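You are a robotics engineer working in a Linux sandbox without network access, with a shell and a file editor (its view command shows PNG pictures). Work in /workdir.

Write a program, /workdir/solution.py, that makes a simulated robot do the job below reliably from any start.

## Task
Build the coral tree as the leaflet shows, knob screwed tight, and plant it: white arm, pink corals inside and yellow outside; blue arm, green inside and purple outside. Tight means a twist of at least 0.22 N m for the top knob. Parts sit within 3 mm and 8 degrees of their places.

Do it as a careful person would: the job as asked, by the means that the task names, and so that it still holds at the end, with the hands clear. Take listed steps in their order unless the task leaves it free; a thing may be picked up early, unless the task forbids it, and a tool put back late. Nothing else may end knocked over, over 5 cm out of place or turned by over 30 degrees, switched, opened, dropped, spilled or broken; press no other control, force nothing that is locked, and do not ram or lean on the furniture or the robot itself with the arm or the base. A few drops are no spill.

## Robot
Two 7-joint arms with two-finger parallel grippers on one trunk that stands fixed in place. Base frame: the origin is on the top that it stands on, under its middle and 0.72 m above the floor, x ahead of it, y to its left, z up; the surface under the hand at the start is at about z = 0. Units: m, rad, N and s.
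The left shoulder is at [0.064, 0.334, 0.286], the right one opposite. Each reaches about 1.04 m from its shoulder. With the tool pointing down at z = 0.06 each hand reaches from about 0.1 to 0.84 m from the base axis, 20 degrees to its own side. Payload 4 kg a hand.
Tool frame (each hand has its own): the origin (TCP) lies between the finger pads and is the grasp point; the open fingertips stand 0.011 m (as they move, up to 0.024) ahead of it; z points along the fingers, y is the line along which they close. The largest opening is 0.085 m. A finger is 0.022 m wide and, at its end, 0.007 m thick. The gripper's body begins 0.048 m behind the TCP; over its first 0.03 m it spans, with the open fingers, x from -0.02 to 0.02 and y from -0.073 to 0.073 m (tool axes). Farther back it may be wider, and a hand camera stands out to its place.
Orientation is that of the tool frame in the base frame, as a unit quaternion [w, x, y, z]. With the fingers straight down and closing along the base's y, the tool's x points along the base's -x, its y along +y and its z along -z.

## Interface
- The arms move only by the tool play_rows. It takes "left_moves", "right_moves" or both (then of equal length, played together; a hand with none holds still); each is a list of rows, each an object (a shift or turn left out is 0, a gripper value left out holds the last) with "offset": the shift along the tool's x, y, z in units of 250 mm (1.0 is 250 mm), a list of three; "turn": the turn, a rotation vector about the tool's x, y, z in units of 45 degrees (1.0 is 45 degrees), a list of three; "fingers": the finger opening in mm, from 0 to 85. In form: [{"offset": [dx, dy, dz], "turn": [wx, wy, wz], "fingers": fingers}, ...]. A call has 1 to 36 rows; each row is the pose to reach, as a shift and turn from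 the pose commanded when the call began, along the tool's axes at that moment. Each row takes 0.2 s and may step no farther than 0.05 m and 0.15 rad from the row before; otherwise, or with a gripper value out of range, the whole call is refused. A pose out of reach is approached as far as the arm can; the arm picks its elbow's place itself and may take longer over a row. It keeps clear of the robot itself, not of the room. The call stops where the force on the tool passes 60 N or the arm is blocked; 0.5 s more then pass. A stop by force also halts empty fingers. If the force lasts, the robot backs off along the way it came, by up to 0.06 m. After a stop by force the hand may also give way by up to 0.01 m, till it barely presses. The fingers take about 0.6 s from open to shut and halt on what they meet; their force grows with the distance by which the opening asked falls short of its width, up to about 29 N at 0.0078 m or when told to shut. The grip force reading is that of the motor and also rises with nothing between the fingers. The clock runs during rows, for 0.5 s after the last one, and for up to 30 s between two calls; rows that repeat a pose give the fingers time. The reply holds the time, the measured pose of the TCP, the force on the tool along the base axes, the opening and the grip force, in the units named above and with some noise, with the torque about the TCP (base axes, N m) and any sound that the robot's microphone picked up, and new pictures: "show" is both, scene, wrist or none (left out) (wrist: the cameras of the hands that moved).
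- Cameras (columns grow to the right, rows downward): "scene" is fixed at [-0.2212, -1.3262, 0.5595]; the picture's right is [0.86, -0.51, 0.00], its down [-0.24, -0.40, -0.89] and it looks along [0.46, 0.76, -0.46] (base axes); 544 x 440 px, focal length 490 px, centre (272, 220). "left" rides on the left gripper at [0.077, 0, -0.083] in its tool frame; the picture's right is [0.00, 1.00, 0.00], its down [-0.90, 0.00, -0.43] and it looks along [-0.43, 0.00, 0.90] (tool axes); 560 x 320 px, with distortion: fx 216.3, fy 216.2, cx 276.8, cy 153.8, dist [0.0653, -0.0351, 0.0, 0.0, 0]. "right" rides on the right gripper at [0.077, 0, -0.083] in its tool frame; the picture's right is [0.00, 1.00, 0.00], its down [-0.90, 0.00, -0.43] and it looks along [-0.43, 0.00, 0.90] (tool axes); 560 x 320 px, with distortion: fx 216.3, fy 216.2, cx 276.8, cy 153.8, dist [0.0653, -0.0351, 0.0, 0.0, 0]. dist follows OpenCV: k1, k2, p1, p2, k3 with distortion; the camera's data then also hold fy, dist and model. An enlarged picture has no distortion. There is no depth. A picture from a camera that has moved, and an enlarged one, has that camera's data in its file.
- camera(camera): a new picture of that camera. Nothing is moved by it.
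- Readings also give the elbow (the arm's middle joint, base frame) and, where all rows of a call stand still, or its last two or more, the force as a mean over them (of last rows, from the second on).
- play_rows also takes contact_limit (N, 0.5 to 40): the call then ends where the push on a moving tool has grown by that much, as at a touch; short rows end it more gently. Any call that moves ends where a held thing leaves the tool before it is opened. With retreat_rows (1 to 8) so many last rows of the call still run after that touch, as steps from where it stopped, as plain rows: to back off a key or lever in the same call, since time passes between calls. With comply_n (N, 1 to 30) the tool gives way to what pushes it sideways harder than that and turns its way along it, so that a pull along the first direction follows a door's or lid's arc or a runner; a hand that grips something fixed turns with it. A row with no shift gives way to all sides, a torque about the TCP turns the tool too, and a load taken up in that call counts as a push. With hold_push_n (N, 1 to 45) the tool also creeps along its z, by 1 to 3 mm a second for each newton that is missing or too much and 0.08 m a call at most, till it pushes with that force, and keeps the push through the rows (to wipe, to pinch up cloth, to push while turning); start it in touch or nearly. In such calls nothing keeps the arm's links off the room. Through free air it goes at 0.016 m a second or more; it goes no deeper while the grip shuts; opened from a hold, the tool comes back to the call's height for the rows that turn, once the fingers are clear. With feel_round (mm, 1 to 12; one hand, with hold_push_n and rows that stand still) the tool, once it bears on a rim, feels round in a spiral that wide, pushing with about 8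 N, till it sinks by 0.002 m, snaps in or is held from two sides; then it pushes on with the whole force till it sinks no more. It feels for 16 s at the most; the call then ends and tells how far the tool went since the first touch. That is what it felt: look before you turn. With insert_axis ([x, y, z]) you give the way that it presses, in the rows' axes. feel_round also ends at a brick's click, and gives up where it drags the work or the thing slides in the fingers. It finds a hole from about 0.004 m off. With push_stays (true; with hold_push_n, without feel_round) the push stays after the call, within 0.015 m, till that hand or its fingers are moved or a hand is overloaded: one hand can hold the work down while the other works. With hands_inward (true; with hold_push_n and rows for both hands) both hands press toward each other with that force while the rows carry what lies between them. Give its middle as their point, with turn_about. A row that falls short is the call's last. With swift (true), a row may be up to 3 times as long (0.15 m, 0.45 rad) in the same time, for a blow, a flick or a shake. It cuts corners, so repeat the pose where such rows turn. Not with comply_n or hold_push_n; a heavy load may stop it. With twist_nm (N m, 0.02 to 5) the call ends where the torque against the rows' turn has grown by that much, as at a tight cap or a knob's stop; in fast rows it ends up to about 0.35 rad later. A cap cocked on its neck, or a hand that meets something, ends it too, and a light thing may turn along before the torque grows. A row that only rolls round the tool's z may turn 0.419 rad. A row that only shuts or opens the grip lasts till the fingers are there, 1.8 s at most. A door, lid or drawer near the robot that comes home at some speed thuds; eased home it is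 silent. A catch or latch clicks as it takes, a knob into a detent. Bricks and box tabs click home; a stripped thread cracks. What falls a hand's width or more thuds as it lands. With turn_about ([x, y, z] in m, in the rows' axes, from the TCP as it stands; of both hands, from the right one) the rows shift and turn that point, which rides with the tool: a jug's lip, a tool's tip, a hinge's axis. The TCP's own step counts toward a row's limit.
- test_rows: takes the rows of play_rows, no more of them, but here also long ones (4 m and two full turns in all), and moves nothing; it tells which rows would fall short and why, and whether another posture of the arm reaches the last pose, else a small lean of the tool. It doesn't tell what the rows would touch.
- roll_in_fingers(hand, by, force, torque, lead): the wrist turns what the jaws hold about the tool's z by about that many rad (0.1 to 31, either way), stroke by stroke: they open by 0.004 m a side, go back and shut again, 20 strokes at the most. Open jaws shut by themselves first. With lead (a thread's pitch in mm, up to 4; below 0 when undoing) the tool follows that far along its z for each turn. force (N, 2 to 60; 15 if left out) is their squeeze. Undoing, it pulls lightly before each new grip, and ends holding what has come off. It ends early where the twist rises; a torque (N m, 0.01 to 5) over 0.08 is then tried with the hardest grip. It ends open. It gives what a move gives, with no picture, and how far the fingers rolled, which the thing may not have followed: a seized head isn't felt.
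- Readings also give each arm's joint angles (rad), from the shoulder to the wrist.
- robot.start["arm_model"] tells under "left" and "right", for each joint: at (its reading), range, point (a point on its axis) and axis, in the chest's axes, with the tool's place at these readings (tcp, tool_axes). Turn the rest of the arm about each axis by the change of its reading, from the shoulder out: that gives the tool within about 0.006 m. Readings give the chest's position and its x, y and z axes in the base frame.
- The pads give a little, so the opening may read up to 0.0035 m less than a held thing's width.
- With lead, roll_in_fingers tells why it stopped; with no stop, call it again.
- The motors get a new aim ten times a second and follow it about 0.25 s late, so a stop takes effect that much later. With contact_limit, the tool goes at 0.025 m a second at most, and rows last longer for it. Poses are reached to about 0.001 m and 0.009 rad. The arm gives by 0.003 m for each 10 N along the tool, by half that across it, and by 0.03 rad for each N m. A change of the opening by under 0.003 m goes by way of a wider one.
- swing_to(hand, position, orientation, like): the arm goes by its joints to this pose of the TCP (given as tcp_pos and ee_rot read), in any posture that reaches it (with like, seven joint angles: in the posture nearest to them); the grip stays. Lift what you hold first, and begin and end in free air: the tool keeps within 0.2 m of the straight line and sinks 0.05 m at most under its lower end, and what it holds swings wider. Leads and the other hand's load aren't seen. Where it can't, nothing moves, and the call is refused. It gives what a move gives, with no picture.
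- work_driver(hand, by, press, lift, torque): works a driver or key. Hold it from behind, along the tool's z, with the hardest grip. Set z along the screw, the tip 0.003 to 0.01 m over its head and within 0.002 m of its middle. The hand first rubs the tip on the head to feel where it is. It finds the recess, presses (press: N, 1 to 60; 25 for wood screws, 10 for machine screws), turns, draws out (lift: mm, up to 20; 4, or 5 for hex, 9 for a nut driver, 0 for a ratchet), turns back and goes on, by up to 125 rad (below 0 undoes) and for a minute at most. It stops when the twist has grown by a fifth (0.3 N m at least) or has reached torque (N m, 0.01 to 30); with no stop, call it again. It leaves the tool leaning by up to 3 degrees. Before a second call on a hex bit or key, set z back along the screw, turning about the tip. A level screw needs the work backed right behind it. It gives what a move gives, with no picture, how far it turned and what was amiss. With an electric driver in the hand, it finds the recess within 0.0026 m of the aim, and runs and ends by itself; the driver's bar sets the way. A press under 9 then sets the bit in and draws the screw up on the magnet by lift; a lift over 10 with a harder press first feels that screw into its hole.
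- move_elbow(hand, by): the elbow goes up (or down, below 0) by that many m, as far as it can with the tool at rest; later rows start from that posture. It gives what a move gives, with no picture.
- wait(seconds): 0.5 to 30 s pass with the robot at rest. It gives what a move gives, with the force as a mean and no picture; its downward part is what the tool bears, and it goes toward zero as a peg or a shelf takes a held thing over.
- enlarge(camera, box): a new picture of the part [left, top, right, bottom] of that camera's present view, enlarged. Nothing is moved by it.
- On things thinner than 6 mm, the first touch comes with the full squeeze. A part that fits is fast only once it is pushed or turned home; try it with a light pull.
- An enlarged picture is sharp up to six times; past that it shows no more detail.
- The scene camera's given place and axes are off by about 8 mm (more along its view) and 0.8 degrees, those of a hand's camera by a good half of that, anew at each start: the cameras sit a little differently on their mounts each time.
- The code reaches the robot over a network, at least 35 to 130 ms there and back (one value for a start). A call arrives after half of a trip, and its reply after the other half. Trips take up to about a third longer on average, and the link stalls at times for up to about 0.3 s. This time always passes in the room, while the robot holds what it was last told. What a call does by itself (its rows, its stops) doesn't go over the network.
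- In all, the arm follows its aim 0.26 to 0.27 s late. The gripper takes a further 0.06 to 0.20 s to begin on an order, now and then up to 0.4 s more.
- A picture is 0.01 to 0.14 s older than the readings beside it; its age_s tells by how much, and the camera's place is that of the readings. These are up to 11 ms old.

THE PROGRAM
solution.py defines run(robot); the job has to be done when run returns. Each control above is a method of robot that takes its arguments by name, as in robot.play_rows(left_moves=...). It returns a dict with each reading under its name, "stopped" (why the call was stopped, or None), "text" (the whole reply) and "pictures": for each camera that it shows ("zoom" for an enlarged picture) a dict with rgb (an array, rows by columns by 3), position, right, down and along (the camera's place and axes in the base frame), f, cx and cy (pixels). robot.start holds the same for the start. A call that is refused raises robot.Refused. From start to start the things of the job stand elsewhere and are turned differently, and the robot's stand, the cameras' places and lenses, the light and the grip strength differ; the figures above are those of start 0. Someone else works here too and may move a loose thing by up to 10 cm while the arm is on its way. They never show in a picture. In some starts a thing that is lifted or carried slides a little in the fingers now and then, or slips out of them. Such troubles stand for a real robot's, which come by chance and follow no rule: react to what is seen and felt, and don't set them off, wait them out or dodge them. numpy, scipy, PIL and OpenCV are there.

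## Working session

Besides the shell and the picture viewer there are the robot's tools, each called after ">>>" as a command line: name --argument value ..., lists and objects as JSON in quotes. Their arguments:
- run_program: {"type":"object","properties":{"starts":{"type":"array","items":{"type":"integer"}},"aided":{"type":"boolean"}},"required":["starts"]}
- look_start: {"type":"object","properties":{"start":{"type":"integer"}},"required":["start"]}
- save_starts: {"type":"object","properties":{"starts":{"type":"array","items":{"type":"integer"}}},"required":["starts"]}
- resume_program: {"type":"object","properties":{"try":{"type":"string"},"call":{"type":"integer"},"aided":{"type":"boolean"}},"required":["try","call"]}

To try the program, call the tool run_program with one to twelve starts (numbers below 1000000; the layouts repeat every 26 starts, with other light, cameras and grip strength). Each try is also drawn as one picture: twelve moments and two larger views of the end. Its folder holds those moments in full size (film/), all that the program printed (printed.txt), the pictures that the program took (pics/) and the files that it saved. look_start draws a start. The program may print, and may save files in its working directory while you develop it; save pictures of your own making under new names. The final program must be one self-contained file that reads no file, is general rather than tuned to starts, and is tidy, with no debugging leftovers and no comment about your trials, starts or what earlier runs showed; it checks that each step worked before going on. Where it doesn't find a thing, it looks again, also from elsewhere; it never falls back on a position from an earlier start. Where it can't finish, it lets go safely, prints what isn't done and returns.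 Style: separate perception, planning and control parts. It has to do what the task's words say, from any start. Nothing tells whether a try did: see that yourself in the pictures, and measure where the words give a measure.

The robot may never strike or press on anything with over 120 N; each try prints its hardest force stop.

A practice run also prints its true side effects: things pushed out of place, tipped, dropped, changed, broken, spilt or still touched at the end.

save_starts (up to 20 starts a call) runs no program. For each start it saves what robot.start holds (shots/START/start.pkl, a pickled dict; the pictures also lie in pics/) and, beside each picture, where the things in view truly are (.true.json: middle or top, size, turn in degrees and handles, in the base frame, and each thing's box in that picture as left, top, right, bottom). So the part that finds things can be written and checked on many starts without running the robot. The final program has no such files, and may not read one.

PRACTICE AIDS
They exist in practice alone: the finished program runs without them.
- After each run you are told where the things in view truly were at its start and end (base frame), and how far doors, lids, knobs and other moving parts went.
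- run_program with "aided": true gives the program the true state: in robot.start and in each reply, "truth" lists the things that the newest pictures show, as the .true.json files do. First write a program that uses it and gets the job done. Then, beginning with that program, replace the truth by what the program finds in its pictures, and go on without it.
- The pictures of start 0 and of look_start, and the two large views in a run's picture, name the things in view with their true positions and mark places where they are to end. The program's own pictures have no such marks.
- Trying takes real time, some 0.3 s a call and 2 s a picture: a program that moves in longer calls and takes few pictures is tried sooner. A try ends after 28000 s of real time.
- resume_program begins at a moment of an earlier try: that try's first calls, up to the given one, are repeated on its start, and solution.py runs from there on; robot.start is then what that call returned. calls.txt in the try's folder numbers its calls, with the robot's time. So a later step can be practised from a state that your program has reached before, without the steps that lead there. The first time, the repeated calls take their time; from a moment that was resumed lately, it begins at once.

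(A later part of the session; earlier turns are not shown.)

```bash
cd /workdir; cat src/3_perception.py
```

```text
# ======================================================================================
# Perception
# ======================================================================================

# For each cue: its weights on red, green and blue, and the relative step at a clear edge.
CUES = {
    "white": ((0.33, 0.34, 0.33), 0.22),
    "dark": ((-0.33, -0.34, -0.33), 0.45),
    "slate": ((-1, 0, 1), 0.14),
    "blue": ((-1, 0, 1), 0.5),
    "yellow": ((0.5, 0.5, -1), 0.4),
    "orange": ((1, -0.7, -0.3), 0.5),
    "pink": ((0.8, -1, 0.2), 0.25),
    "green": ((-0.5, 1, -0.5), 0.25),
    "purple": ((0.4, -1, 0.6), 0.25),
}


class Camera:
    """What has been learnt of a hand's camera: its true seat on its mount, and its colour cast."""

    def __init__(self):
        self.error = np.zeros(6)
        self.gains = None
        self.is_calibrated = False


class View:
    """An undistorted picture of a hand's camera."""

    def __init__(self, picture, camera, tool, hand_solids):
        self.camera, self.tool, self.hand_solids = camera, tool, hand_solids
        self.raw = picture["rgb"]
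        self.given = camera_place(picture)
        self.focal, self.centre = picture["f"], np.array([picture["cx"], picture["cy"]]) - 0.5
        self.size = np.array(self.raw.shape[1::-1])
        self._images = {}
        self.refresh()

    def refresh(self):
        """Takes over the camera's newest calibration."""
        self.pose = self.given @ twist(self.camera.error)
        self.eye = self.pose[:3, 3]
        self.rgb = self.raw.astype(np.float32) * (1 if self.camera.gains is None else self.camera.gains)
        self._images.clear()

    def balance(self):
        """Sets the camera's gains so that the table in this wide view is grey."""
        self.camera.gains = self.table_colour().mean() / self.table_colour()
        self.refresh()

    def project(self, points, pose=None):
        pose = self.pose if pose is None else pose
        local = (points - pose[:3, 3]) @ pose[:3, :3]
        return self.centre + self.focal * local[..., :2] / np.maximum(local[..., 2:], 1e-3)

    def scale(self, point):
        """Pixels for each metre at that point."""
        return self.focal / max((point - self.eye) @ self.pose[:3, 2], 0.02)

    def contains(self, pixels, border=3):
        return ((pixels >= border) & (pixels < self.size - 1 - border)).all(-1)

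    def cue(self, name, blur=0.7):
        key = (name, round(blur, 1))
        if key not in self._images:
            self._images[key] = cv2.GaussianBlur(self.rgb @ np.float32(CUES[name][0]), (0, 0), key[1])
        return self._images[key]

    def steps(self, name, blur):
        """The cue's gradient, scaled so that a clear edge has a length of one."""
        key = (name, round(blur, 1), "steps")
        if key not in self._images:
            cue = self.cue(name, blur)
            gradient = np.dstack([cv2.Sobel(cue, -1, 1, 0), cv2.Sobel(cue, -1, 0, 1)]) / 8
            gain = 2.2 * np.hypot(blur, 1.0) / CUES[name][1] / (self.cue("white", blur) + 15)
            self._images[key] = (gradient * gain[..., None]).astype(np.float32)
        return self._images[key]

    def mask(self, solids):
        """The pixels that these solids cover."""
        mask = np.zeros(self.raw.shape[:2], np.uint8)
        for solid in solids:
            corners = solid.corners()
            if ((corners - self.eye) @ self.pose[:3, 2]).min() > 0.005:
                cv2.fillConvexPoly(mask, cv2.convexHull(self.project(corners).astype(np.int32)), 1)
        return mask > 0

    def table_colour(self):
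        """The commonest colour that is not dark, which is that of the table in a wide view."""
        if "table" not in self._images:
            pixels = self.rgb[~self.mask(self.hand_solids)][::7]
            light = pixels.mean(1)
            low, high = np.percentile(light, (40, 80))
            self._images["table"] = np.median(pixels[(light >= low) & (light <= high)], axis=0)
        return self._images["table"]

    def likeness(self, colour):
        """For each pixel, from 0 to 1, how well it goes with that colour."""
        def ramp(value, low, high):
            return np.clip((value - low) / (high - low), 0, 1)

        def over(a, b):
            return (a - b) / (a + b + 12)

        if colour in self._images:
            return self._images[colour]
        r, g, b = cv2.split(self.rgb)
        light = (r + g + b) / self.table_colour().sum()
        rules = {
            "white": lambda: ramp(light, 0.3, 1.3) * ramp(abs(over(r, b)), 0.3, 0.15),
            "dark": lambda: ramp(light, 0.65, 0.35),
            "slate": lambda: ramp(over(b, r), 0.04, 0.1) * ramp(over(b, r), 0.4, 0.3) * ramp(light, 0.2, 0.35),
            "blue": lambda: ramp(over(b, r), 0.25, 0.4) * ramp(over(g, r), 0.05, 0.15),
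            "yellow": lambda: ramp(over(g, b), 0.16, 0.3) * ramp(over(r, g), 0.3, 0.2) * ramp(over(r, g), -0.06, 0),
            "orange": lambda: ramp(over(r, g), 0.2, 0.35) * ramp(over(g, b), 0.0, 0.12),
            "pink": lambda: ramp(over(r, g), 0.08, 0.16) * ramp(over(b, g), 0.0, 0.05) * ramp(over(r, b), -0.03, 0.03),
            "green": lambda: ramp(over(g, r), 0.04, 0.1) * ramp(over(g, b), 0.04, 0.12),
            "purple": lambda: ramp(over(b, g), 0.18, 0.3) * ramp(over(r, g), 0.02, 0.08) * ramp(over(b, r), 0.05, 0.15),
        }
        return self._images.setdefault(colour, rules[colour]().astype(np.float32))


def camera_place(picture):
    axes = np.array([picture["right"], picture["down"], picture["along"]]).T
    return frame(picture["position"], Rotation.from_matrix(axes).as_matrix())


def sample(image, pixels):
    """The image's values at a two-dimensional array of pixel positions."""
    return cv2.remap(image, pixels.astype(np.float32), None, cv2.INTER_LINEAR, borderMode=cv2.BORDER_REPLICATE)


def outline(view, kind, pose, blockers, count=160):
    """Points on the kind's contours that the view would show, in the kind's frame.

    Gives the points, their inward normals in the picture, their contours' numbers, and the share in sight.
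    """
    eye = apply(inverse(pose), view.eye)
    loops = []
    for number, contour in enumerate(kind.contours):
        sight = eye - contour.corners.mean(0)
        if contour.facing is None or sight @ contour.facing > 0.15 * np.linalg.norm(sight):
            pixels = view.project(apply(pose, contour.corners))
            order = cv2.convexHull(pixels.astype(np.float32), returnPoints=False)[:, 0]
            order = np.r_[order, order[0]]
            along = np.r_[0, np.cumsum(np.linalg.norm(np.diff(pixels[order], axis=0), axis=1) + 1e-9)]
            loops.append((number, contour.corners[order], pixels[order], along))
    density = count / max(sum(math.sqrt(loop[3][-1]) for loop in loops), 1)
    points, normals, numbers = [np.zeros((0, 3))], [np.zeros((0, 2))], [np.zeros(0, int)]
    for number, corners, pixels, along in loops:
        n = int(np.clip(along[-1] / np.clip(math.sqrt(along[-1]) / density, 1.5, 10), 8, 600))
        at = (np.arange(n) + 0.5) * along[-1] / n
        side = np.searchsorted(along, at) - 1
        length = np.diff(along)[side, None]
        points.append(corners[side] + (corners[side + 1] - corners[side]) * (at - along[side])[:, None] / length)
        normals.append((pixels[side + 1] - pixels[side])[:, ::-1] * (-1, 1) / length)
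        numbers.append(np.full(n, number))
    points, normals, numbers = map(np.concatenate, (points, normals, numbers))
    placed = apply(pose, points)
    seen = view.contains(view.project(placed))
    seen[seen] = ~hidden(view.eye, placed[seen], view.hand_solids + list(blockers), 0.0015)
    return points[seen], normals[seen], numbers[seen], seen.mean() if len(seen) else 0.0


@dataclass(eq=False)
class Edges:
    """Edges found in a view, each with the point of the kind's contours that it belongs to."""
    view: View
    points: np.ndarray
    normals: np.ndarray
    numbers: np.ndarray
    pixels: np.ndarray
    strength: np.ndarray
    in_sight: float

    def misses(self, pose, camera_pose=None):
        """By how many pixels each point lies inside its edge."""
        return ((self.view.project(apply(pose, self.points), camera_pose) - self.pixels) * self.normals).sum(1)


def find_edges(view, kind, pose, blockers, reach):
    """Looks across each contour, `reach` to either side, for the step in the contour's cue."""
    points, normals, numbers, in_sight = outline(view, kind, pose, blockers)
    pixels = view.project(apply(pose, points))
    strength = np.zeros(len(points))
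    span = max(2.0, reach * view.scale(apply(pose, kind.middle)))
    offsets = np.arange(-np.ceil(span) - 2.5, np.ceil(span) + 2.6, 0.5)
    for number in np.unique(numbers):
        cue, mine = kind.contours[number].cue, numbers == number
        lines = pixels[mine, None] + normals[mine, None] * offsets[:, None]
        aside = normals[mine, None, ::-1] * (1.2, -1.2)
        profile = sum(sample(view.cue(cue), lines + k * aside) for k in (-1, 0, 1)) / 3
        light = sample(view.cue("white"), lines)[:, 5:-5]
        slope = profile[:, 6:-2] - profile[:, 2:-6]
        before, here, after = slope[:, :-2], slope[:, 1:-1], slope[:, 2:]
        contrast = (profile[:, 10:] - profile[:, :-10]) / (light + 15) / CUES[cue][1]
        contrast = np.where((here >= before) & (here > after) & (here > 0), contrast, 0)
        best = np.argmax(contrast * np.exp(-(offsets[5:-5] / span) ** 2), axis=1)
        at = (np.arange(len(best)), best)
        fine = 0.25 * (after[at] - before[at]) / np.maximum(2 * here[at] - before[at] - after[at], 1e-6)
        pixels[mine] += normals[mine] * (offsets[5:-5][best] + np.clip(fine, -0.25, 0.25))[:, None]
        strength[mine] = np.clip((contrast[at] - 0.2) / 0.6, 0, 1)
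    return Edges(view, points, normals, numbers, pixels, strength, in_sight)


@dataclass(eq=False)
class Sighting:
    pose: np.ndarray
    quality: float          # the share of the contours in sight that lies on edges
    edges: list

    @property
    def in_sight(self):
        return max(e.in_sight for e in self.edges)


PLANAR = (0.02, 0.02, 0, 0, 0, 0.5)


def refine(views, kind, pose, blockers=(), plane=None, freedom=PLANAR, reaches=(0.003, 0.0015, 0.001)):
    """Fits the kind's contours to the edges near them.

    `freedom` tells how far the thing may shift along and turn about the axes of `plane`, by default the table's.
    """
    plane = frame(apply(pose, kind.middle)) if plane is None else plane
    moves = np.diag(freedom)[np.nonzero(freedom)]
    local = inverse(plane) @ pose
    amounts = np.zeros(len(moves))
    scales = [view.scale(plane[:3, 3]) for view in views]
    tolerances = [max(0.7, 0.0003 * scale) for scale in scales]
    for reach in reaches:
        edges = [find_edges(view, kind, pose, blockers, reach) for view in views]
        strength = np.concatenate([e.strength for e in edges])

        def misses(values):
            moved = plane @ twist(values @ moves) @ local
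            return np.concatenate([e.misses(moved) / t for e, t in zip(edges, tolerances)])

        for softness in (reach / 0.0007, 1.5, 1.0):
            now = misses(amounts)
            slopes = np.array([(misses(amounts + d) - now) / 1e-3 for d in np.eye(len(moves)) * 1e-3])
            weighted = slopes * strength / (1 + (now / softness) ** 2)
            amounts -= np.linalg.solve(weighted @ slopes.T + 10 * np.eye(len(moves)), weighted @ now + 10 * amounts)
        pose = plane @ twist(amounts @ moves) @ local
    quality = np.mean(strength * np.exp(-(misses(amounts) / 2) ** 2)) if len(strength) >= 12 else 0.0
    return Sighting(pose, float(quality), edges)


def search(view, kind, pose, spread, turns, blockers=(), plane=None):
    """The pose that suits the view best among shifts of up to `spread` in the plane and those turns in it."""
    plane = frame(apply(pose, kind.middle)) if plane is None else plane
    scale = view.scale(plane[:3, 3])
    step = max(spread / 8, 0.001, 1.2 / scale)
    line = np.arange(-np.ceil(spread / step), np.ceil(spread / step) + 1) * step
    shifts = np.array(list(itertools.product(line, line))) @ plane[:3, :2].T
    best = (-np.inf, pose)
    for by in turns:
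        turned = plane @ turn(Z * by) @ inverse(plane) @ pose
        points, normals, numbers, _ = outline(view, kind, turned, blockers, 80)
        total = np.zeros(len(shifts))
        for number in np.unique(numbers):
            mine = numbers == number
            pixels = view.project(apply(turned, points[mine]) + shifts[:, None])
            steps = sample(view.steps(kind.contours[number].cue, max(0.7, 0.45 * step * scale)), pixels)
            across = (steps * normals[mine]).sum(-1)
            along = abs(steps[..., 0] * normals[mine, 1] - steps[..., 1] * normals[mine, 0])
            total += (np.tanh(np.maximum(across - 0.5 * along, 0) * 0.8) * view.contains(pixels)).sum(1)
        score = total / (len(points) + 5) - 0.02 * np.linalg.norm(shifts, axis=1) / spread
        if score.max() > best[0]:
            best = (score.max(), frame(shifts[score.argmax()]) @ turned)
    return best[1]


def turns_within(kind, limit):
    """Turns of up to `limit` to either side, close enough to each other for a search."""
    n = int(np.ceil(limit / min(0.003 / kind.radius, 0.12)))
    return sorted(np.linspace(-limit, limit, 2 * n + 1), key=abs)


def locate(view, kind, pose, blockers=(), spread=0.010, swivel=0.1, plane=None):
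    """Finds a thing that is near that pose."""
    rough = search(view, kind, pose, spread, turns_within(kind, swivel), blockers, plane)
    return refine([view], kind, rough, blockers, plane)


def between_pads(kind, in_hand):
    """A pose in the tool frame as the shut pads leave it: centred between them and square to them."""
    closing = in_hand[1, :3]
    across = closing * (1, 1, 0) if kind.is_round else np.round(closing)
    across = in_hand[:3, :3] @ across / np.linalg.norm(across)
    squared = turn(np.cross(across, Y)) @ in_hand
    return shift(y=-apply(squared, kind.middle)[1]) @ squared


def locate_held(view, kind, in_hand):
    """Finds a held thing, which may have slid along the pads."""
    pads = view.tool @ frame(0.014 * Z, np.transpose([Z, X, Y]))
    return refine([view], kind, view.tool @ in_hand, plane=pads)


def colour_share(view, kind, pose, blockers=()):
    """How well the pixels just within the kind's outline go with its colour."""
    points, normals, numbers, _ = outline(view, kind, pose, blockers)
    own = np.array([c.cue == kind.colour and not c.is_hole for c in kind.contours])[numbers]
    if not own.any():
        return 0.0
    pixels = view.project(apply(pose, points[own])) + normals[own] * 0.0023 * view.scale(apply(pose, kind.middle))
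    return float(sample(view.likeness(kind.colour), pixels[None]).mean())


def table_map(view, image, height, cell, blockers=()):
    """The image as seen from straight above, for things of that height: (map, where it is valid, cell places)."""
    xs = np.arange(-0.12, 0.66, cell)
    ys = view.eye[1] + np.arange(-0.66, 0.66, cell)
    places = np.dstack(np.meshgrid(xs, ys) + (np.full((len(ys), len(xs)), height),))
    pixels = view.project(places)
    valid = view.contains(pixels) & (sample(view.mask(view.hand_solids + list(blockers)).astype(np.float32), pixels) == 0)
    left, top, width, rows = cv2.boundingRect(valid.astype(np.uint8))
    part = np.s_[top:top + max(rows, 1), left:left + max(width, 1)]
    return sample(image, pixels[part]), valid[part], places[part]


def stencil(kind, pose, cell):
    """A filter that answers to the kind's colour within its outline from above, and not around it or in its holes."""
    half = int((kind.radius + 0.012) / cell)
    body, holes = np.zeros((2, 2 * half + 1, 2 * half + 1), np.uint8)
    for contour in kind.contours:
        if contour.is_hole or contour.cue == kind.colour:
            corners = (apply(pose, contour.corners) - apply(pose, kind.middle))[:, :2] / cell + half
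            cv2.fillConvexPoly(holes if contour.is_hole else body,
                               cv2.convexHull(np.round(corners * 16).astype(np.int32)), 1, shift=4)
    holes = cv2.erode(holes, np.ones((2, 2), np.uint8)) * (kind.colour != "dark")
    around = cv2.dilate(body, np.ones((2 * int(0.008 / cell) + 1,) * 2, np.uint8)) - body
    face = body * (1 - holes)
    hole_weight = 0.6 if holes.sum() > 4 else 0.0
    return (face / face.sum() - hole_weight * holes / max(holes.sum(), 1)
            - (1 - hole_weight) * around / around.sum()).astype(np.float32)


def detect(view, kind, blockers=(), rest=np.eye(4), most=5):
    """Sightings of the kind anywhere in a wide view, lying on the table in the pose `rest` turned about z."""
    cell = 0.002 if kind.radius < 0.05 else 0.004
    middle = apply(rest, kind.middle)
    height = kind.solids[0].moved(rest).high[2] if kind.contours[0].facing is not None else middle[2]
    likeness, valid, places = table_map(view, view.likeness(kind.colour), height, cell, blockers)
    if valid.sum() < 100:
        return []
    likeness = np.where(valid, likeness, np.median(likeness[valid]))
    period = 2 * np.pi / (kind.fits or 24) if rest[2, 2] > 0.99 else 2 * np.pi
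    yaws = np.linspace(0, period, int(np.ceil(period / min(0.012 / kind.radius, 0.27))), endpoint=False)
    answers = np.array([cv2.filter2D(likeness, -1, stencil(kind, turn(Z * yaw) @ rest, cell),
                                     borderType=cv2.BORDER_REPLICATE) for yaw in yaws])
    best = answers.max(0) * valid
    sightings = []
    for _ in range(most):
        at = np.unravel_index(best.argmax(), best.shape)
        if best[at] < 0.15:
            break
        best[np.linalg.norm(places - places[at], axis=2) < max(0.02, kind.size[1] / 2)] = 0
        pose = on_table(*places[at][:2], yaws[answers[:, at[0], at[1]].argmax()]) @ shift(*-middle[:2]) @ rest
        swivel = period / 2 if kind.radius < 0.05 and kind.fits else period / len(yaws)
        seen = locate(view, kind, pose, blockers, 3 * cell, swivel)
        seen.quality *= min(1.0, colour_share(view, kind, seen.pose, blockers) / 0.55) * min(1.0, seen.in_sight / 0.7)
        sightings.append(seen)
    return sorted(sightings, key=lambda s: -s.quality)


def fit_camera(camera, groups):
    """Finds the camera's seat on its mount. Each group holds one thing's sightings; gives the things' poses."""
    starts = [max(group, key=lambda s: s.quality).pose for group in groups]
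    expected = np.array([0.004, 0.004, 0.008, 0.008, 0.008, 0.008])

    def poses_of(values):
        return [pose @ on_table(*own[:3]) for pose, own in zip(starts, values[6:].reshape(-1, 4))]

    def misses(values):
        seat, rows = twist(values[:6]), []
        for group, pose, swell in zip(groups, poses_of(values), values[9::4]):
            for sighting in group:
                edges = sighting.edges[0]
                off = edges.misses(pose, edges.view.given @ seat) / edges.view.scale(pose[:3, 3]) + swell
                rows.append(off[edges.strength > 0.6])
        return rows

    def costs(values):
        return np.concatenate([np.concatenate(misses(values)) / 0.0004, values[:6] / expected, values[9::4] / 0.0003])

    guess = np.r_[camera.error, np.zeros(4 * len(groups))]
    values = least_squares(costs, guess, loss="soft_l1", x_scale=1e-3, max_nfev=40).x
    camera.error = values[:6]
    return poses_of(values)
```

```bash
cd /workdir; cat src/4_scene.py src/6_control.py
```

```text
def find_leaflet(views, stand):
    """The middle of the leaflet's foot. It leans back behind the stand, where the views agree on its print."""
    across, up = np.meshgrid(np.arange(-0.36, 0.36, 0.003), np.arange(0.01, 0.14, 0.003))
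    face = np.dstack([up * math.cos(LEAFLET_SLOPE), across, up * math.sin(LEAFLET_SLOPE)])
    prints = [(view.cue("white", 1.5) - view.cue("white", 6)) * ~view.mask(view.hand_solids) for view in views]
    window = np.ones(round(LEAFLET_WIDTH / 0.003))
    best = (-math.inf, None)
    for x, yaw in itertools.product(np.arange(0.07, 0.34, 0.005), np.arange(-12, 13, 2) * DEGREE):
        foot = on_table(stand[0, 3] + x, stand[1, 3], yaw)
        pixels = [view.project(apply(foot, face)) for view in views]
        patches = np.array([sample(image, at) * view.contains(at) for view, image, at in zip(views, prints, pixels)])
        agreement = (patches.sum(0) ** 2 - (patches ** 2).sum(0)).sum(0)
        score = np.convolve(agreement, window, "same")
        if score.max() > best[0]:
            best = (score.max(), foot @ shift(y=across[0, score > 0.98 * score.max()].mean() if score.max() > 0 else 0))
    return best[1]


def leaning_wall(foot, width):
    """A thick wall that rises from the y axis of this frame and leans back toward its x, like a leaflet."""
    run = UNKNOWN_HEIGHT / math.tan(LEAFLET_SLOPE)
    face = block((0, 0.15), (-width / 2, width / 2), (0, UNKNOWN_HEIGHT / math.sin(LEAFLET_SLOPE)))
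    back = block((run, 1.0), (-width / 2, width / 2), (0, UNKNOWN_HEIGHT))
    return [face.moved(foot @ turn(Y * (np.pi / 2 - LEAFLET_SLOPE))), back.moved(foot)]


LANDMARKS = (STAND, BLUE_ARM, WHITE_ARM, TAG, KNOB, TRAY)
UNKNOWN_HEIGHT = 0.3        # what stands on parts of the table that have not been looked at may be this tall
SURROUNDINGS = [block((-1, 1), (-2, 2), (-0.1, 0)), block((0.72, 1), (-2, 2), (0, 1.5))]    # table, and beyond it


@dataclass(eq=False)
class Thing:
    kind: Kind
    pose: np.ndarray
    base: "Thing" = None        # what it sits on, if not on the table
    state: str = "loose"        # or "held", "lost" or "fitted"

    @property
    def solids(self):
        return [solid.moved(self.pose) for solid in self.kind.solids]

    @property
    def middle(self):
        return apply(self.pose, self.kind.middle)


class Scene:
    """What is known of the things on the table."""

    def __init__(self, fixtures):
        self.things = []
        self.fixtures = fixtures
        self.leaflet = []
        self.span = None        # the stretch of y in which the table is known to hold nothing but the kit
        self.unknown = [block((-0.3, 1), (-2, 2), (0, UNKNOWN_HEIGHT))]

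    def all(self, kind, state=None):
        return [thing for thing in self.things if thing.kind is kind and state in (None, thing.state)]

    def missing(self):
        return [kind for kind in dict.fromkeys(KIT) if len(self.all(kind)) < KIT.count(kind)]

    def standing(self, without=()):
        return [thing for thing in self.things if thing.state in ("loose", "fitted") and thing not in without]

    def obstacles(self, without=()):
        solids = SURROUNDINGS + TRUNK + self.leaflet + self.unknown
        for thing in self.standing(without):
            is_free = thing.base is None and thing.kind not in (STAND, TRAY)
            solids += [solid.grown(0.002 * is_free) for solid in thing.solids]
        return solids

    def blockers(self, thing=None):
        """What may hide the thing from a camera."""
        floor = thing.solids[0].low[2] + 0.003 if thing else 0.0
        solids = self.fixtures + self.leaflet + [s for other in self.standing([thing]) for s in other.solids]
        return [solid for solid in solids if solid.high[2] > floor]

    def move(self, thing, pose):
        """Notes a thing's new pose; what sits on it goes along."""
        change = pose @ inverse(thing.pose)
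        thing.pose = pose
        for other in self.things:
            if other.base is thing:
                self.move(other, change @ other.pose)

    def update(self, view, thing, spread=0.012, swivel=0.15, extra=()):
        """Corrects the thing's pose from the view. Gives whether it is there, or None if the view cannot tell."""
        blockers = self.blockers(thing) + list(extra)
        if len(outline(view, thing.kind, thing.pose, blockers)[0]) < 30:
            return None
        seen = locate(view, thing.kind, thing.pose, blockers, spread, swivel * bool(thing.kind.fits))
        self.note(thing, seen, view)
        if seen.quality < 0.4 or colour_share(view, thing.kind, seen.pose, blockers) < 0.3:
            return False
        self.move(thing, seen.pose)
        return True

    def note(self, thing, seen, view):
        pass

    def candidates(self, views, kind, rest=np.eye(4)):
        """Sightings of the kind where nothing else is known to be, judged in all views; best first."""
        blockers, found = self.blockers(), []
        sightings = [seen for view in views for seen in detect(view, kind, blockers, rest) if seen.quality > 0.35]
        for seen in sorted(sightings, key=lambda s: -s.quality):
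            if all(distance(seen.pose, other.pose) > 0.015 for other in found):
                showing = [view for view in views if outline(view, kind, seen.pose, blockers)[3] > 0.8 * seen.in_sight]
                seen = refine(showing or [seen.edges[0].view], kind, seen.pose, blockers)
                share = np.mean([colour_share(edges.view, kind, seen.pose, blockers) for edges in seen.edges])
                seen.quality *= min(1.0, share / 0.55) * min(1.0, seen.in_sight / 0.7)
                if kind is TRAY:
                    seen.quality *= 0.5 + min(0.9, 2 * coral_shares(views, seen.pose).max(1).mean())
                found.append(seen)
        return sorted(found, key=lambda s: -s.quality)

    def discover(self, views, kinds, least=0.6):
        """Adds the things of these kinds that are still missing and show clearly in the views."""
        for kind in kinds:
            for seen in self.candidates(views, kind) if kind in self.missing() else ():
                if seen.quality > least and kind in self.missing() and all(
                        distance(seen.pose, twin.pose) > 0.9 * kind.size[1] for twin in self.all(kind)):
                    self.things.append(Thing(kind, seen.pose))

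    def read_tray(self, views):
        """Notes which coral stands in which hole of the tray."""
        tray = self.all(TRAY)[0]
        _, kinds = linear_sum_assignment(np.tile(coral_shares(views, tray.pose), 2), maximize=True)
        self.things = [thing for thing in self.things if thing.kind not in CORALS]
        self.things += [Thing(CORALS[k % 4], tray.pose @ hole, tray) for k, hole in zip(kinds, TRAY_HOLES)]

    def calibrate(self, views):
        """Calibrates the camera that took these views on the well-marked things that several of them show."""
        for spread in (0.025, 0.006):
            groups = {}
            for thing in self.standing():
                if thing.kind in LANDMARKS:
                    blockers = self.blockers(thing)
                    group = [locate(view, thing.kind, thing.pose, blockers, spread, 0.03) for view in views
                             if outline(view, thing.kind, thing.pose, blockers)[3] > 0.5]
                    groups[thing] = [seen for seen in group if seen.quality > 0.5]
            groups = {thing: group for thing, group in groups.items() if len(group) > 1}
            if not groups:
                return False
            for thing, pose in zip(groups, fit_camera(views[0].camera, list(groups.values()))):
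                self.move(thing, pose)
            for view in views:
                view.refresh()
        return True

    def free_holes(self, tray):
        holes = [tray.pose @ hole for hole in TRAY_HOLES]
        return [hole for hole in holes if all(distance(hole, thing.pose) > 0.02 for thing in self.standing([tray]))]

    def fence(self):
        """Takes the table between the outermost things of the kit as known, and walls in the rest."""
        ys = [y for thing in self.standing() for solid in thing.solids for y in (solid.low[1], solid.high[1])]
        self.span = (min(ys) + 0.06, max(ys) - 0.1)
        self.unknown = (leaning_wall(on_table(0.3, min(ys) - 0.04, -np.pi / 2), 1.2)
                        + leaning_wall(on_table(0.3, max(ys) + 0.04, np.pi / 2), 1.2))


def coral_shares(views, tray):
    """For each hole of a tray at that pose, how much of each coral's colour shows above it."""
    points = np.array([apply(tray @ hole, ball((0, 0, 0.022), 0.008)) for hole in TRAY_HOLES])
    total, weights = np.zeros((len(points), len(CORALS))), np.full((len(points), 1), 1e-6)
    for view in views:
        pixels, sights = view.project(points), view.eye - points.mean(1)
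        weight = (sights[:, 2] / np.linalg.norm(sights, axis=1)) ** 6 * view.contains(pixels).all(1)
        weight *= ~hidden(view.eye, points.mean(1), view.hand_solids, 0.003)
        total += np.transpose([sample(view.likeness(kind.colour), pixels).mean(1) * weight for kind in CORALS])
        weights += weight[:, None]
    return total / weights


# ======================================================================================
# Control
# ======================================================================================

ROW_TIME, MOST_ROWS, WIDE_OPEN = 0.2, 36, 0.085


class Mishap(Exception):
    """Something did not go as planned; the step may be tried again."""


class Arm:
    """One arm with its hand and camera.

    The place that comes with a picture is truer than the joints' reading of the tool, so the poses
    that go in and out are corrected by the difference last seen between the two.
    """

    def __init__(self, robot, side):
        start = robot.start
        self.robot, self.side = robot, side
        self.kinematics = Kinematics(start["arm_model"][side],
                                     frame(start["chest position"], np.transpose(start["chest axes"])))
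        self.camera, self.lens = Camera(), start["pictures"][side]
        self.load = self.in_hand = None
        self.is_parked = False
        self.bias = np.zeros(6)
        self.read(start)
        self.aim = self.reading

    @property
    def price(self):
        """What it costs to bring this arm to work."""
        return 1.0 * self.is_parked + 1.0 * (not self.camera.is_calibrated)

    @property
    def pose(self):
        return self.biased(self.reading, self.bias)

    @staticmethod
    def biased(pose, bias):
        return frame(pose[:3, 3] + bias[:3], (turn(bias[3:]) @ pose)[:3, :3])

    def read(self, reply):
        def value(name):
            return np.array(reply[f"{self.side}_{name}"], float)

        self.reading = frame(value("tcp_pos"), Rotation.from_quat(np.roll(value("ee_rot"), -1)).as_matrix())
        self.joints, self.torque, self.opening = value("joint angles"), value("torque"), float(value("opening"))
        self.force = value("mean force" if f"{self.side}_mean force" in reply else "force")
        return reply

    def play(self, steps, opening=None, **options):
        """Plays rows, each a shift and rotation vector from the present aim. Gives why they stopped, or None."""
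        rows = [{"offset": list(step[:3] / 0.25), "turn": list(step[3:] / (45 * DEGREE))} for step in steps]
        if opening is not None:
            rows = [{**row, "fingers": 1000 * min(opening, WIDE_OPEN)} for row in rows]
        stopped = self.read(self.robot.play_rows(**{self.side + "_moves": rows}, **options))["stopped"]
        done, whole = step_between(self.aim, self.reading), steps[-1]
        weights = whole * (1, 1, 1, 0.01, 0.01, 0.01)
        self.aim = self.aim @ twist(whole * (done @ weights / (whole @ weights + 1e-12) if stopped else 1))
        if distance(self.aim, self.reading) > 0.006 or angle(self.aim, self.reading) > 0.05:
            self.aim = self.reading
            return stopped or "the arm fell short"
        return stopped

    def move(self, goal, speed=0.2, **options):
        """Goes straight to the goal and eases in. Gives why it stopped on the way, or None."""
        while True:
            step = step_between(self.aim, self.biased(goal, -self.bias))
            n = math.ceil(max(np.linalg.norm(step[:3]) / (speed * ROW_TIME), np.linalg.norm(step[3:]) / 0.13, 1))
            shares = np.r_[np.arange(1, n), [n - 0.3] * (speed > 0.03), n] / n
            stopped = self.play([step * share for share in shares[:MOST_ROWS]], **options)
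            if stopped or len(shares) <= MOST_ROWS:
                return stopped

    def go(self, goal, speed=0.2):
        """A straight move through free air."""
        stopped = self.move(goal, speed)
        if stopped:
            raise Mishap(stopped)

    def swing(self, goal):
        aim = self.biased(goal, -self.bias)
        quaternion = np.roll(Rotation.from_matrix(aim[:3, :3]).as_quat(), 1)
        try:
            stopped = self.read(self.robot.swing_to(hand=self.side, position=list(aim[:3, 3]), orientation=list(quaternion),
                                                    like=list(self.kinematics.solve(goal))))["stopped"]
        except self.robot.Refused as refusal:
            raise Mishap(str(refusal)) from refusal
        self.aim = self.reading if stopped else aim
        if stopped:
            raise Mishap(stopped)

    def set_fingers(self, opening):
        self.play([np.zeros(6)], opening)

    def photograph(self, points=None):
        """A view that is enlarged to show these points; without any, the widest view."""
        height, width = self.lens["rgb"].shape[:2]
        size = np.array([width, height])
        low, high = np.zeros(2), size
        if points is not None:
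            local = apply(inverse(self.pose @ CAMERA_MOUNT @ twist(self.camera.error)), points)
            pixels = (self.lens["cx"], self.lens["cy"]) + self.lens["f"] * local[:, :2] / np.maximum(local[:, 2:], 0.01)
            pixels = np.clip(pixels, 0, size)
            half = size * max((np.ptp(pixels, axis=0) / size).max(), 0.3) / 2
            middle = np.clip((pixels.min(0) + pixels.max(0)) / 2, half, size - half)
            low, high = middle - half, middle + half
        picture = self.robot.enlarge(camera=self.side, box=[round(edge) for edge in (*low, *high)])["pictures"]["zoom"]
        tool = camera_place(picture) @ inverse(CAMERA_MOUNT)
        self.bias = np.r_[tool[:3, 3] - self.reading[:3, 3], rotation_vector(tool @ inverse(self.reading))]
        fingers, knuckles, _ = hand_shape(self.opening)
        own = [solid.moved(tool) for solid in fingers + knuckles] + self.kinematics.links(self.joints)[1:4]
        return View(picture, self.camera, tool, own)
```

```bash
cd /workdir; cat src/5_planning.py src/7_job.py
```

```text
# ======================================================================================
# Planning
# ======================================================================================

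AMPLE = 0.015       # more clearance than this counts for nothing
TILTS = (0, 12, -12, 24, -24, 35, -35, 45, -45, -52, 62, 70)


@dataclass(eq=False)
class Grip:
    tool: np.ndarray        # in the frame of the thing
    width: float
    cost: float


@dataclass(eq=False)
class Seat:
    """Where a thing is to go: it fits there in that many turns about z, and sinks by `depth` on the way."""
    pose: np.ndarray
    turns: int
    depth: float = 0.0
    base: Thing = None


@dataclass(eq=False)
class Pick:
    grasp: np.ndarray
    hover: np.ndarray
    opening: float
    cost: float


@dataclass(eq=False)
class Transfer:
    arm: "Arm"
    thing: Thing
    grip: Grip
    pick: Pick
    seat: Seat
    turned: np.ndarray      # the thing's pose in the frame of the seat
    cost: float


@lru_cache(None)
def grips(kind):
    """The ways to hold the kind's body between the pads, best first."""
    found = []
    for yaw in np.arange(0, 360, 15 if kind.is_round else 90):
        length, width = kind.size[:2] if yaw % 180 == 0 else kind.size[1::-1]
        if width > 0.065:
            continue
        pad = np.array(list(itertools.product(np.linspace(-0.011, 0.011, 23), [0], np.linspace(-0.036, 0, 37))))
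        for tilt in TILTS:
            axes = pointing_down(0, tilt * DEGREE)
            points = apply(axes, pad + Z * fingertip(width))
            height = kind.grip_floor - points[:, 2].min()
            middle = points[points[:, 2] + height < kind.size[2], 0].mean()
            for offset in (0, 0.03, -0.03, 0.045, -0.045, 0.065, -0.065) if length > 0.1 else (0,):
                cost = (tilt / (45 if kind.size[2] > 0.02 else 28)) ** 2 + (offset / 0.06) ** 2
                found.append(Grip(turn(Z * yaw * DEGREE) @ shift(offset - middle, 0, height) @ axes, width, cost))
    return sorted(found, key=lambda grip: grip.cost)


def sphere_cloud(solids, margin):
    return np.vstack([solid.spheres() for solid in solids]) + (0, 0, 0, margin)


@lru_cache(None)
def hand_spheres(millimetres):
    return [sphere_cloud(solids, margin)
            for solids, margin in zip(hand_shape(millimetres / 1000), (0.0005, 0.003, 0.007))]


@lru_cache(None)
def load_spheres(kind):
    return sphere_cloud(kind.solids, 0.0)


class Room:
    """Solids to keep clear of."""

    def __init__(self, solids):
        self.planes = np.array([solid.planes for solid in solids]).reshape(-1, 10, 4)
        self.low = np.array([solid.low for solid in solids]).reshape(-1, 3)
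        self.high = np.array([solid.high for solid in solids]).reshape(-1, 3)

    def slack(self, spheres, pose=np.eye(4), margin=0.0):
        """The least gap, beyond the margin, between these spheres and the solids."""
        centres = apply(pose, spheres[:, :3]).astype(np.float32)
        reach = spheres[:, 3].max() + margin + AMPLE
        near = self.planes[((self.low < centres.max(0) + reach) & (self.high > centres.min(0) - reach)).all(1)]
        if not len(near):
            return AMPLE
        return min(AMPLE, ((near[..., :3] @ centres.T + near[..., 3:]).max(1) - spheres[:, 3]).min() - margin)

    def hand_cost(self, poses, opening, margin=0.0):
        """A cost that rises as the hand comes near anything on its way through the poses; endless if it touches."""
        fingers, *others = hand_spheres(round(opening * 1000))
        least = AMPLE
        for pose in poses:
            least = min([least] + [self.slack(spheres, pose, margin) for spheres in others])
            if least < 0 or self.slack(fingers, pose, margin) < 0:
                return math.inf
        return (1 - least / AMPLE) ** 2

    def load_passes(self, kind, poses, margin):
        return all(self.slack(load_spheres(kind), pose, margin) >= 0 for pose in poses)

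    def links_pass(self, kinematics, joints):
        elbow, wrist, tool = kinematics.forward(joints)
        centres = np.vstack([np.linspace(elbow, wrist, 9), np.linspace(wrist, apply(tool, -0.19 * Z), 4)])
        return self.slack(np.insert(centres, 3, 0.06, axis=1)) >= 0


def reach_cost(kinematics, poses):
    """The worst strain on the joints on the way through the poses."""
    worst, joints = 0.0, None
    for pose in poses:
        before, joints = joints, kinematics.solve(pose, joints)
        worst = max(worst, kinematics.strain(joints))
        if worst == math.inf:
            break
        if before is not None and abs(joints - before).max() > 0.3:
            worst = math.inf if abs(joints - before).max() > 2 else max(worst, 2.0)
    return worst


def way_cost(arm, room, poses, opening):
    """The cost of a straight way that leads from free air in to the work."""
    cost = reach_cost(arm.kinematics, poses)
    if cost < math.inf:
        cost += room.hand_cost(poses[::-1], opening)
    if cost < math.inf and room.links_pass(arm.kinematics, arm.kinematics.solve(poses[-1])):
        return cost
    return math.inf


def joint_travel(a, b):
    return float(abs(a - b) @ (0.1, 0.1, 0.0, 0.1, 0.05, 0.05, 0.05))


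def release_opening(grip):
    return grip.width + 0.012


def above_seat(pose, seat):
    return shift(z=seat.depth + 0.03) @ pose


class Planner:
    def __init__(self, scene, arms):
        self.scene, self.arms = scene, arms

    def room(self, arm, without=(), extra=()):
        """What this arm has to keep clear of while the other one is parked."""
        solids = self.scene.obstacles(without) + [arm.kinematics.column] + list(extra)
        for other in self.arms:
            if other is not arm:
                pose = self.parking_pose(other)
                solids += other.kinematics.links(other.kinematics.solve(pose)) + [cylinder(0.2, -0.18, 0.02).moved(pose)]
        return Room(solids)

    @staticmethod
    def parking_pose(arm):
        x, y, _ = arm.kinematics.shoulder
        return on_table(x, y, math.copysign(65 * DEGREE, y)) @ shift(0.28, 0, 0.45) @ pointing_down(np.pi)

    def pick(self, arm, room, thing, grip, pose=None):
        """The best way in to take the thing with this grip, or None."""
        pose = thing.pose if pose is None else pose
        grasp = pose @ grip.tool
        if grasp[2, 2] > -0.25 or arm.kinematics.strain(arm.kinematics.solve(grasp)) == math.inf:
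            return None
        ways = [(Z, 0.0)] + [(-grasp[:3, 2], 0.5)] * (grasp[2, 2] > -0.97 and not thing.kind.peg)
        for (away, way_price), (gap, gap_price) in itertools.product(ways, ((0.011, 0.0), (0.007, 0.3), (0.004, 1.0))):
            hover = frame(0.08 * away) @ grasp
            way, opening = straight(hover, grasp), grip.width + 2 * gap
            cost = way_cost(arm, room, way, opening)
            if cost < math.inf:
                cost += room.hand_cost([grasp], grip.width) + room.hand_cost(straight(hover, shift(z=0.1) @ hover), opening)
            if cost < math.inf and room.load_passes(
                    thing.kind, [frame(p[:3, 3] - grasp[:3, 3]) @ pose for p in way[:-1]], -0.006):
                return Pick(grasp, hover, opening, cost + way_price + gap_price)
        return None

    def put_cost(self, arm, room, tool, grip, seat):
        if arm.kinematics.strain(arm.kinematics.solve(tool)) == math.inf:
            return math.inf
        return way_cost(arm, room, straight(above_seat(tool, seat), tool), release_opening(grip))

    def transfer(self, thing, seat, pose=None, extra=(), limit=math.inf):
        """The best way to bring the thing to the seat with one grip, or None if none costs less than the limit."""
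        best = None
        turns = [turn(Z * 2 * np.pi * k / seat.turns) for k in range(seat.turns)]
        for arm in sorted(self.arms, key=lambda a: a.price):
            room, known = self.room(arm, [thing], extra), {}
            for grip in grips(thing.kind):
                if arm.price + grip.cost >= limit:
                    break
                if thing.kind is KNOB and seat.base and grip.tool[2, 2] > -0.999:
                    continue
                puts = []
                for turned in turns:
                    tool = seat.pose @ turned @ grip.tool
                    key = (tool + 2).round(4).tobytes()
                    if key not in known:
                        known[key] = self.put_cost(arm, room, tool, grip, seat), arm.kinematics.solve(tool)
                    if arm.price + grip.cost + known[key][0] < limit:
                        puts.append((turned, *known[key]))
                pick = puts and self.pick(arm, room, thing, grip, pose)
                if not pick:
                    continue
                at_pick = arm.kinematics.solve(pick.hover)
                for turned, put_cost, at_put in puts:
                    cost = (arm.price + grip.cost + pick.cost + put_cost
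                            + joint_travel(arm.joints, at_pick) + joint_travel(at_pick, at_put))
                    if cost < limit:
                        best, limit = Transfer(arm, thing, grip, pick, seat, turned, cost), cost
        return best

    def relay(self, thing, seat, extra=()):
        """A transfer to a free place from which the thing can be brought to the seat, or None."""
        best, limit = None, math.inf
        for stop in self.free_places(thing, extra)[:12]:
            first = self.transfer(thing, stop, limit=limit)
            second = first and self.transfer(thing, seat, stop.pose @ first.turned, extra, limit - first.cost)
            if second:
                best, limit = first, first.cost + second.cost - 0.5
        return best

    def free_places(self, thing, extra):
        """Seats for a short stop, those with most room and in easy reach first."""
        if thing.kind.peg:
            tray = self.scene.all(TRAY)[0]
            return [Seat(hole, 24, thing.kind.peg, tray) for hole in self.scene.free_holes(tray)]
        places = np.array(list(itertools.product(np.arange(0.1, 0.5, 0.02), np.arange(*self.scene.span, 0.02), [0.02])))
        solids = self.scene.obstacles([thing])[1:] + self.scene.fixtures + list(extra)
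        room = np.min([solid.gap(places + Z * max(solid.low[2] - 0.02, solid.high[2].clip(max=0.02) - 0.02))
                       for solid in solids], axis=0) - thing.kind.radius
        out = np.min([np.linalg.norm((places - arm.kinematics.shoulder)[:, :2], axis=1) for arm in self.arms], axis=0)
        merit = np.minimum(room, 0.05) + 0.5 * np.minimum(out, 0.3) - 0.03 * np.linalg.norm(places - thing.middle, axis=1)
        chosen = []
        for place in places[np.argsort(-merit)][room[np.argsort(-merit)] > 0.012]:
            if all(np.linalg.norm(place - other) > 0.06 for other in chosen):
                chosen.append(place)
        return [Seat(shift(*place[:2]), 24) for place in chosen]

    def route(self, arm, goal):
        """The lowest clear way to the goal: (pose to rise to, pose to swing to), or None."""
        room, kinematics = self.room(arm), arm.kinematics

        def is_clear(poses, margin):
            return room.hand_cost(poses, arm.opening, margin) < math.inf and (
                not arm.load or room.load_passes(arm.load.kind, [pose @ arm.in_hand for pose in poses], margin))

        def is_free(a, b):
            return distance(a, b) < 0.001 or (
                reach_cost(kinematics, straight(b, a)[:-1]) < math.inf and is_clear(straight(a, b)[1:], 0.0))

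        start, end = arm.pose, goal
        for height in (0.0, 0.14, 0.18, 0.22, 0.26, 0.30, 0.34, 0.38, 0.42, 0.47):
            start, end = (higher if is_free(low, higher) else before for low, before, higher in (
                (arm.pose, start, self.raised(arm, arm.pose, height)), (goal, end, self.raised(arm, goal, height))))
            first = arm.joints if distance(start, arm.pose) < 0.001 else kinematics.solve(start)
            last = kinematics.solve(end)
            if last is None:
                return None
            postures = np.linspace(first, last, 3 + int(abs(last - first).max() / 0.06))[1:-1]
            if (is_clear([kinematics.forward(joints)[2] for joints in postures], 0.018)
                    and all(room.links_pass(kinematics, joints) for joints in postures[::2])):
                return start, end
        return None

    @staticmethod
    def raised(arm, pose, height):
        """The pose brought up to that height, and drawn toward the shoulder if the arm would be too short."""
        if height < pose[2, 3] + 0.01:
            return pose
        pose = shift(z=height - pose[2, 3]) @ pose
        out = arm.kinematics.wrist(pose) - arm.kinematics.shoulder
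        allowed = math.sqrt(max((0.96 * sum(arm.kinematics.lengths[:2])) ** 2 - out[2] ** 2, 0.01))
        return shift(*out[:2] * min(allowed / np.linalg.norm(out[:2]) - 1, 0)) @ pose

    def viewpoint(self, arm, point, away, facing=None):
        """A pose from which the camera looks down on the point from that far, and its cost; or (None, inf).

        `facing` is the hand's preferred turn about the vertical.
        """
        room, solids = self.room(arm), self.scene.blockers()
        solids = [solid for solid in solids if solid.gap(point) > 0.01] + [a.kinematics.column for a in self.arms]
        sights = np.vstack([Z] + [ring(math.sin(a * DEGREE), math.cos(a * DEGREE), corners=8) for a in (14, 28, 42)])
        options = []
        for yaw, tilt in itertools.product(range(0, 360, 30), (25, 5)):
            axes = pointing_down(yaw * DEGREE, tilt * DEGREE)
            askew = 0 if facing is None else 1 - math.cos(yaw * DEGREE - facing)
            for sight in sights:
                pose = frame(point + away * sight) @ axes @ frame(-CAMERA_MOUNT[:3, 3])
                x, y, z = apply(inverse(pose @ CAMERA_MOUNT), point)
                joints = arm.kinematics.solve(pose)
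                strain = arm.kinematics.strain(joints)
                if strain < math.inf and abs(x) < 0.75 * z and -0.45 * z < y < 0.3 * z:
                    cost = 6 * (1 - sight[2]) + 2 * (y / z) ** 2 + joint_travel(arm.joints, joints)
                    options.append((cost + strain + askew, pose, joints))
        for cost, pose, joints in sorted(options, key=lambda option: option[0]):
            eye = apply(pose, CAMERA_MOUNT[:3, 3])
            if (room.hand_cost([pose], arm.opening, 0.025) < math.inf and room.links_pass(arm.kinematics, joints)
                    and not hidden(eye, point[None], solids, 0.008)[0]):
                return pose, cost
        return None, math.inf


# ======================================================================================
# The job
# ======================================================================================

OTHERS = (WEIGHT, LONG_COLLAR, SHORT_COLLAR)
CAREFUL, CREEPING = 0.025, 0.01     # speeds where a touch is possible, and where it is likely


class Job:
    def __init__(self, robot):
        self.arms = [Arm(robot, side) for side in ("right", "left")]
        self.scene = Scene(TRUNK + [arm.kinematics.column for arm in self.arms])
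        self.planner = Planner(self.scene, self.arms)

    # ---- getting about ----

    def travel(self, arm, goal):
        for other in self.arms:
            if other is not arm:
                self.park(other)
        arm.is_parked = False
        self.follow_route(arm, goal)

    def park(self, arm):
        if not arm.is_parked:
            self.follow_route(arm, self.planner.parking_pose(arm))
            arm.is_parked = True

    def follow_route(self, arm, goal):
        for _ in range(3):
            route = self.planner.route(arm, goal)
            if route is None:
                raise Mishap("there is no clear way for the arm")
            start, end = route
            if distance(start, arm.pose) < 0.003:
                break
            arm.go(start)
        arm.swing(end)
        if distance(end, goal) > 0.001:
            arm.go(goal)

    # ---- looking ----

    def look_at(self, point, away, radius, arms=None, facing=None):
        """A view from above of what lies within that radius of the point."""
        options = [(*self.planner.viewpoint(arm, point, away, facing), arm) for arm in arms or self.arms]
        pose, _, arm = min(options, key=lambda option: option[1] + option[2].price)
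        if pose is None:
            raise Mishap("there is no place to look from")
        if not arms:
            self.calibrate(arm)
        self.travel(arm, pose)
        if arm.camera.gains is None:
            arm.photograph().balance()
        return arm.photograph(point + ring(radius, 0))

    def calibrate(self, arm):
        """Calibrates the arm's camera, if that is still to be done, on the big thing nearest to it."""
        if arm.camera.is_calibrated:
            return
        mark = min(self.scene.all(STAND) + self.scene.all(TRAY), key=lambda t: abs(t.middle - arm.kinematics.shoulder)[1])
        views = [self.look_at(mark.middle, away, radius, [arm], facing) for away, radius, facing in (
            (0.26, 0.13, np.pi / 2), (0.45, 0.3, np.pi), (0.26, 0.13, -np.pi / 2), (0.4, 0.25, 0))]
        arm.camera.is_calibrated = self.scene.calibrate(views)

    def survey(self):
        scene, arm, views = self.scene, self.arms[0], []
        for each in self.arms:
            each.move(self.planner.raised(each, each.pose, UNKNOWN_HEIGHT + 0.08))
        for y in (-0.3, 0.1, -0.7, 0.4):
            views.append(self.look_at(np.array([0.26, y, 0]), 0.48, 0.35, [arm], 0))
            scene.discover(views[-1:], [STAND], 0.5)
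            if scene.all(STAND):
                break
        else:
            raise Mishap("the stand is not to be seen")
        stand = scene.all(STAND)[0]
        views += [self.look_at(stand.middle + y * Y, 0.47, 0.26, [arm], np.pi) for y in (-0.28, 0.0, 0.28)]
        scene.leaflet = leaning_wall(find_leaflet(views[-3:], stand.pose), LEAFLET_WIDTH + 0.04)
        scene.fence()
        views += [self.look_at(stand.middle + 0.08 * Z, 0.23, 0.115, [arm], facing) for facing in (np.pi / 2, -np.pi / 2)]
        scene.calibrate(views)
        scene.leaflet = leaning_wall(find_leaflet(views[:-2], stand.pose), LEAFLET_WIDTH + 0.04)
        scene.discover(views[:-2], LANDMARKS)
        arm.camera.is_calibrated = scene.calibrate(views)
        scene.discover(views, OTHERS)
        for kind in LANDMARKS + OTHERS:
            while kind in scene.missing():
                scene.things.append(Thing(kind, self.hunt(kind, stand.middle, views)))
        scene.read_tray(views)
        scene.fence()

    def hunt(self, kind, around, views=()):
        """The pose of a thing of this kind: looks in those views, around the point, and then all over the table."""
        ys = np.arange(-0.5, 0.6, 0.25) + self.scene.all(STAND)[0].middle[1]
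        places = [(np.array([x, y, 0]), facing) for y in ys for x, facing in ((0.12, 0), (0.38, np.pi))]
        places = [(around, None)] + sorted(places, key=lambda place: np.linalg.norm(place[0] - around))
        tried = []
        for point, facing in [(None, None)] * bool(views) + places:
            if point is not None:
                views = [self.look_at(point, 0.45, 0.24, facing=facing)]
            for seen in self.scene.candidates(views, kind)[:2]:
                middle = apply(seen.pose, kind.middle)
                if seen.quality > 0.3 and all(np.linalg.norm(middle - other) > 0.02 for other in tried):
                    tried.append(middle)
                    close = self.look_at(middle, 0.42 if self.scene.missing() else 0.25, kind.radius + 0.04)
                    for again in self.scene.candidates([close], kind)[:1]:
                        if again.quality > 0.55:
                            return again.pose
        raise Mishap(f"the {kind.name} is not to be found")

    # ---- moving things ----

    def fetch(self, plan):
        """Takes the thing and lifts it."""
        arm, thing, grip, scene = plan.arm, plan.thing, plan.grip, self.scene
        self.calibrate(arm)
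        arm.set_fingers(plan.pick.opening)
        self.travel(arm, plan.pick.hover)
        if not scene.update(arm.photograph(), thing):
            thing.state = "lost"
            raise Mishap(f"the {thing.kind.name} is no longer where it was")
        pick = self.planner.pick(arm, self.planner.room(arm, [thing]), thing, grip)
        if pick is None:
            raise Mishap(f"the {thing.kind.name} needs another grip")
        arm.go(pick.hover)
        if arm.move(pick.grasp, CAREFUL, contact_limit=5):
            arm.go(pick.hover)
            raise Mishap("the fingers met something")
        if not scene.update(arm.photograph(thing.middle + ring(thing.kind.radius + 0.005, 0)), thing, 0.004, 0.05):
            arm.go(pick.hover)
            raise Mishap(f"the {thing.kind.name} is not between the fingers")
        if distance(thing.pose @ grip.tool, arm.pose) > 0.0012:
            arm.go(thing.pose @ grip.tool, CREEPING)
        arm.set_fingers(0.0)
        if abs(arm.opening - grip.width) > 0.0035:
            arm.set_fingers(pick.opening)
            arm.go(pick.hover)
            raise Mishap(f"the fingers did not close on the {thing.kind.name}")
        scene.update(arm.photograph(apply(thing.pose, thing.kind.corners)), thing, 0.003, 0.05)
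        arm.load, arm.in_hand = thing, between_pads(thing.kind, inverse(arm.pose) @ thing.pose)
        thing.state, thing.base = "held", None
        arm.go(shift(z=0.02) @ arm.pose, 0.05)
        arm.go(pick.hover)

    def check_load(self, arm):
        kind, pose = arm.load.kind, arm.pose @ arm.in_hand
        view = arm.photograph(apply(pose, kind.corners))
        seen = locate_held(view, kind, arm.in_hand)
        self.scene.note(Thing(kind, pose), seen, view)

    def deliver(self, plan):
        """Brings the held thing to its seat and lets go of it there."""
        arm, thing, seat, scene = plan.arm, plan.thing, plan.seat, self.scene
        on_base = inverse(seat.base.pose) @ seat.pose if seat.base else None
        self.travel(arm, above_seat(seat.pose @ plan.turned @ inverse(arm.in_hand), seat))
        self.check_load(arm)
        if seat.base:
            held = Thing(thing.kind, arm.pose @ arm.in_hand).solids
            if thing.kind.peg:
                scene.update(arm.photograph(apply(seat.pose, ring(0.05, 0))), seat.base, 0.008, 0.0, held)
            else:
                before = seat.base.pose
                scene.update(arm.photograph(), seat.base, 0.008, 0.0, held)
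                scene.move(seat.base, before)
            seat.pose = seat.base.pose @ on_base
        goal = seat.pose @ plan.turned @ inverse(arm.in_hand)
        arm.go(shift(z=seat.depth + 0.004) @ goal, 0.06)
        for height, speed in ((max(seat.depth - 0.026, 0.003), CREEPING), (0.003, CAREFUL), (0.0003, CREEPING)):
            if arm.move(shift(z=height) @ goal, speed, contact_limit=8):
                break
        if arm.pose[2, 3] - goal[2, 3] > 0.0025:
            raise Mishap(f"the {thing.kind.name} does not go in")
        thing.pose, thing.base = seat.pose @ plan.turned, seat.base
        thing.state, arm.load = "fitted" if seat.base and seat.base.kind is not TRAY else "loose", None
        if thing.kind is KNOB and seat.base:
            self.tighten(arm, thing)
        arm.set_fingers(release_opening(plan.grip))
        arm.go(shift(z=max(seat.depth + 0.03, 0.08)) @ goal, 0.12)
        before = thing.pose
        scene.update(arm.photograph(apply(thing.pose, thing.kind.corners)), thing, 0.003, 0.05)
        scene.move(thing, before)

    def tighten(self, arm, knob):
        for _ in range(4):
            reply = arm.read(arm.robot.roll_in_fingers(hand=arm.side, by=31, lead=1000 * THREAD_PITCH, torque=0.33))
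            arm.aim = arm.reading
            if "twist" in reply["text"]:
                break

    def carry_out(self, step):
        base = self.scene.all(step.base)[0]
        seat = Seat(base.pose @ step.seat, step.kind.fits or 24, step.depth, base)
        best = None
        for thing in self.scene.all(step.kind, "loose"):
            best = self.planner.transfer(thing, seat, limit=best.cost if best else math.inf) or best
        if best is None:
            for thing in self.scene.all(step.kind, "loose"):
                best = best or self.planner.relay(thing, seat)
            self.fetch(best)
            self.deliver(best)
            return self.carry_out(step)
        self.fetch(best)
        self.deliver(best)


def run(robot):
    job = Job(robot)
    job.survey()
    for step in STEPS:
        job.carry_out(step)
```

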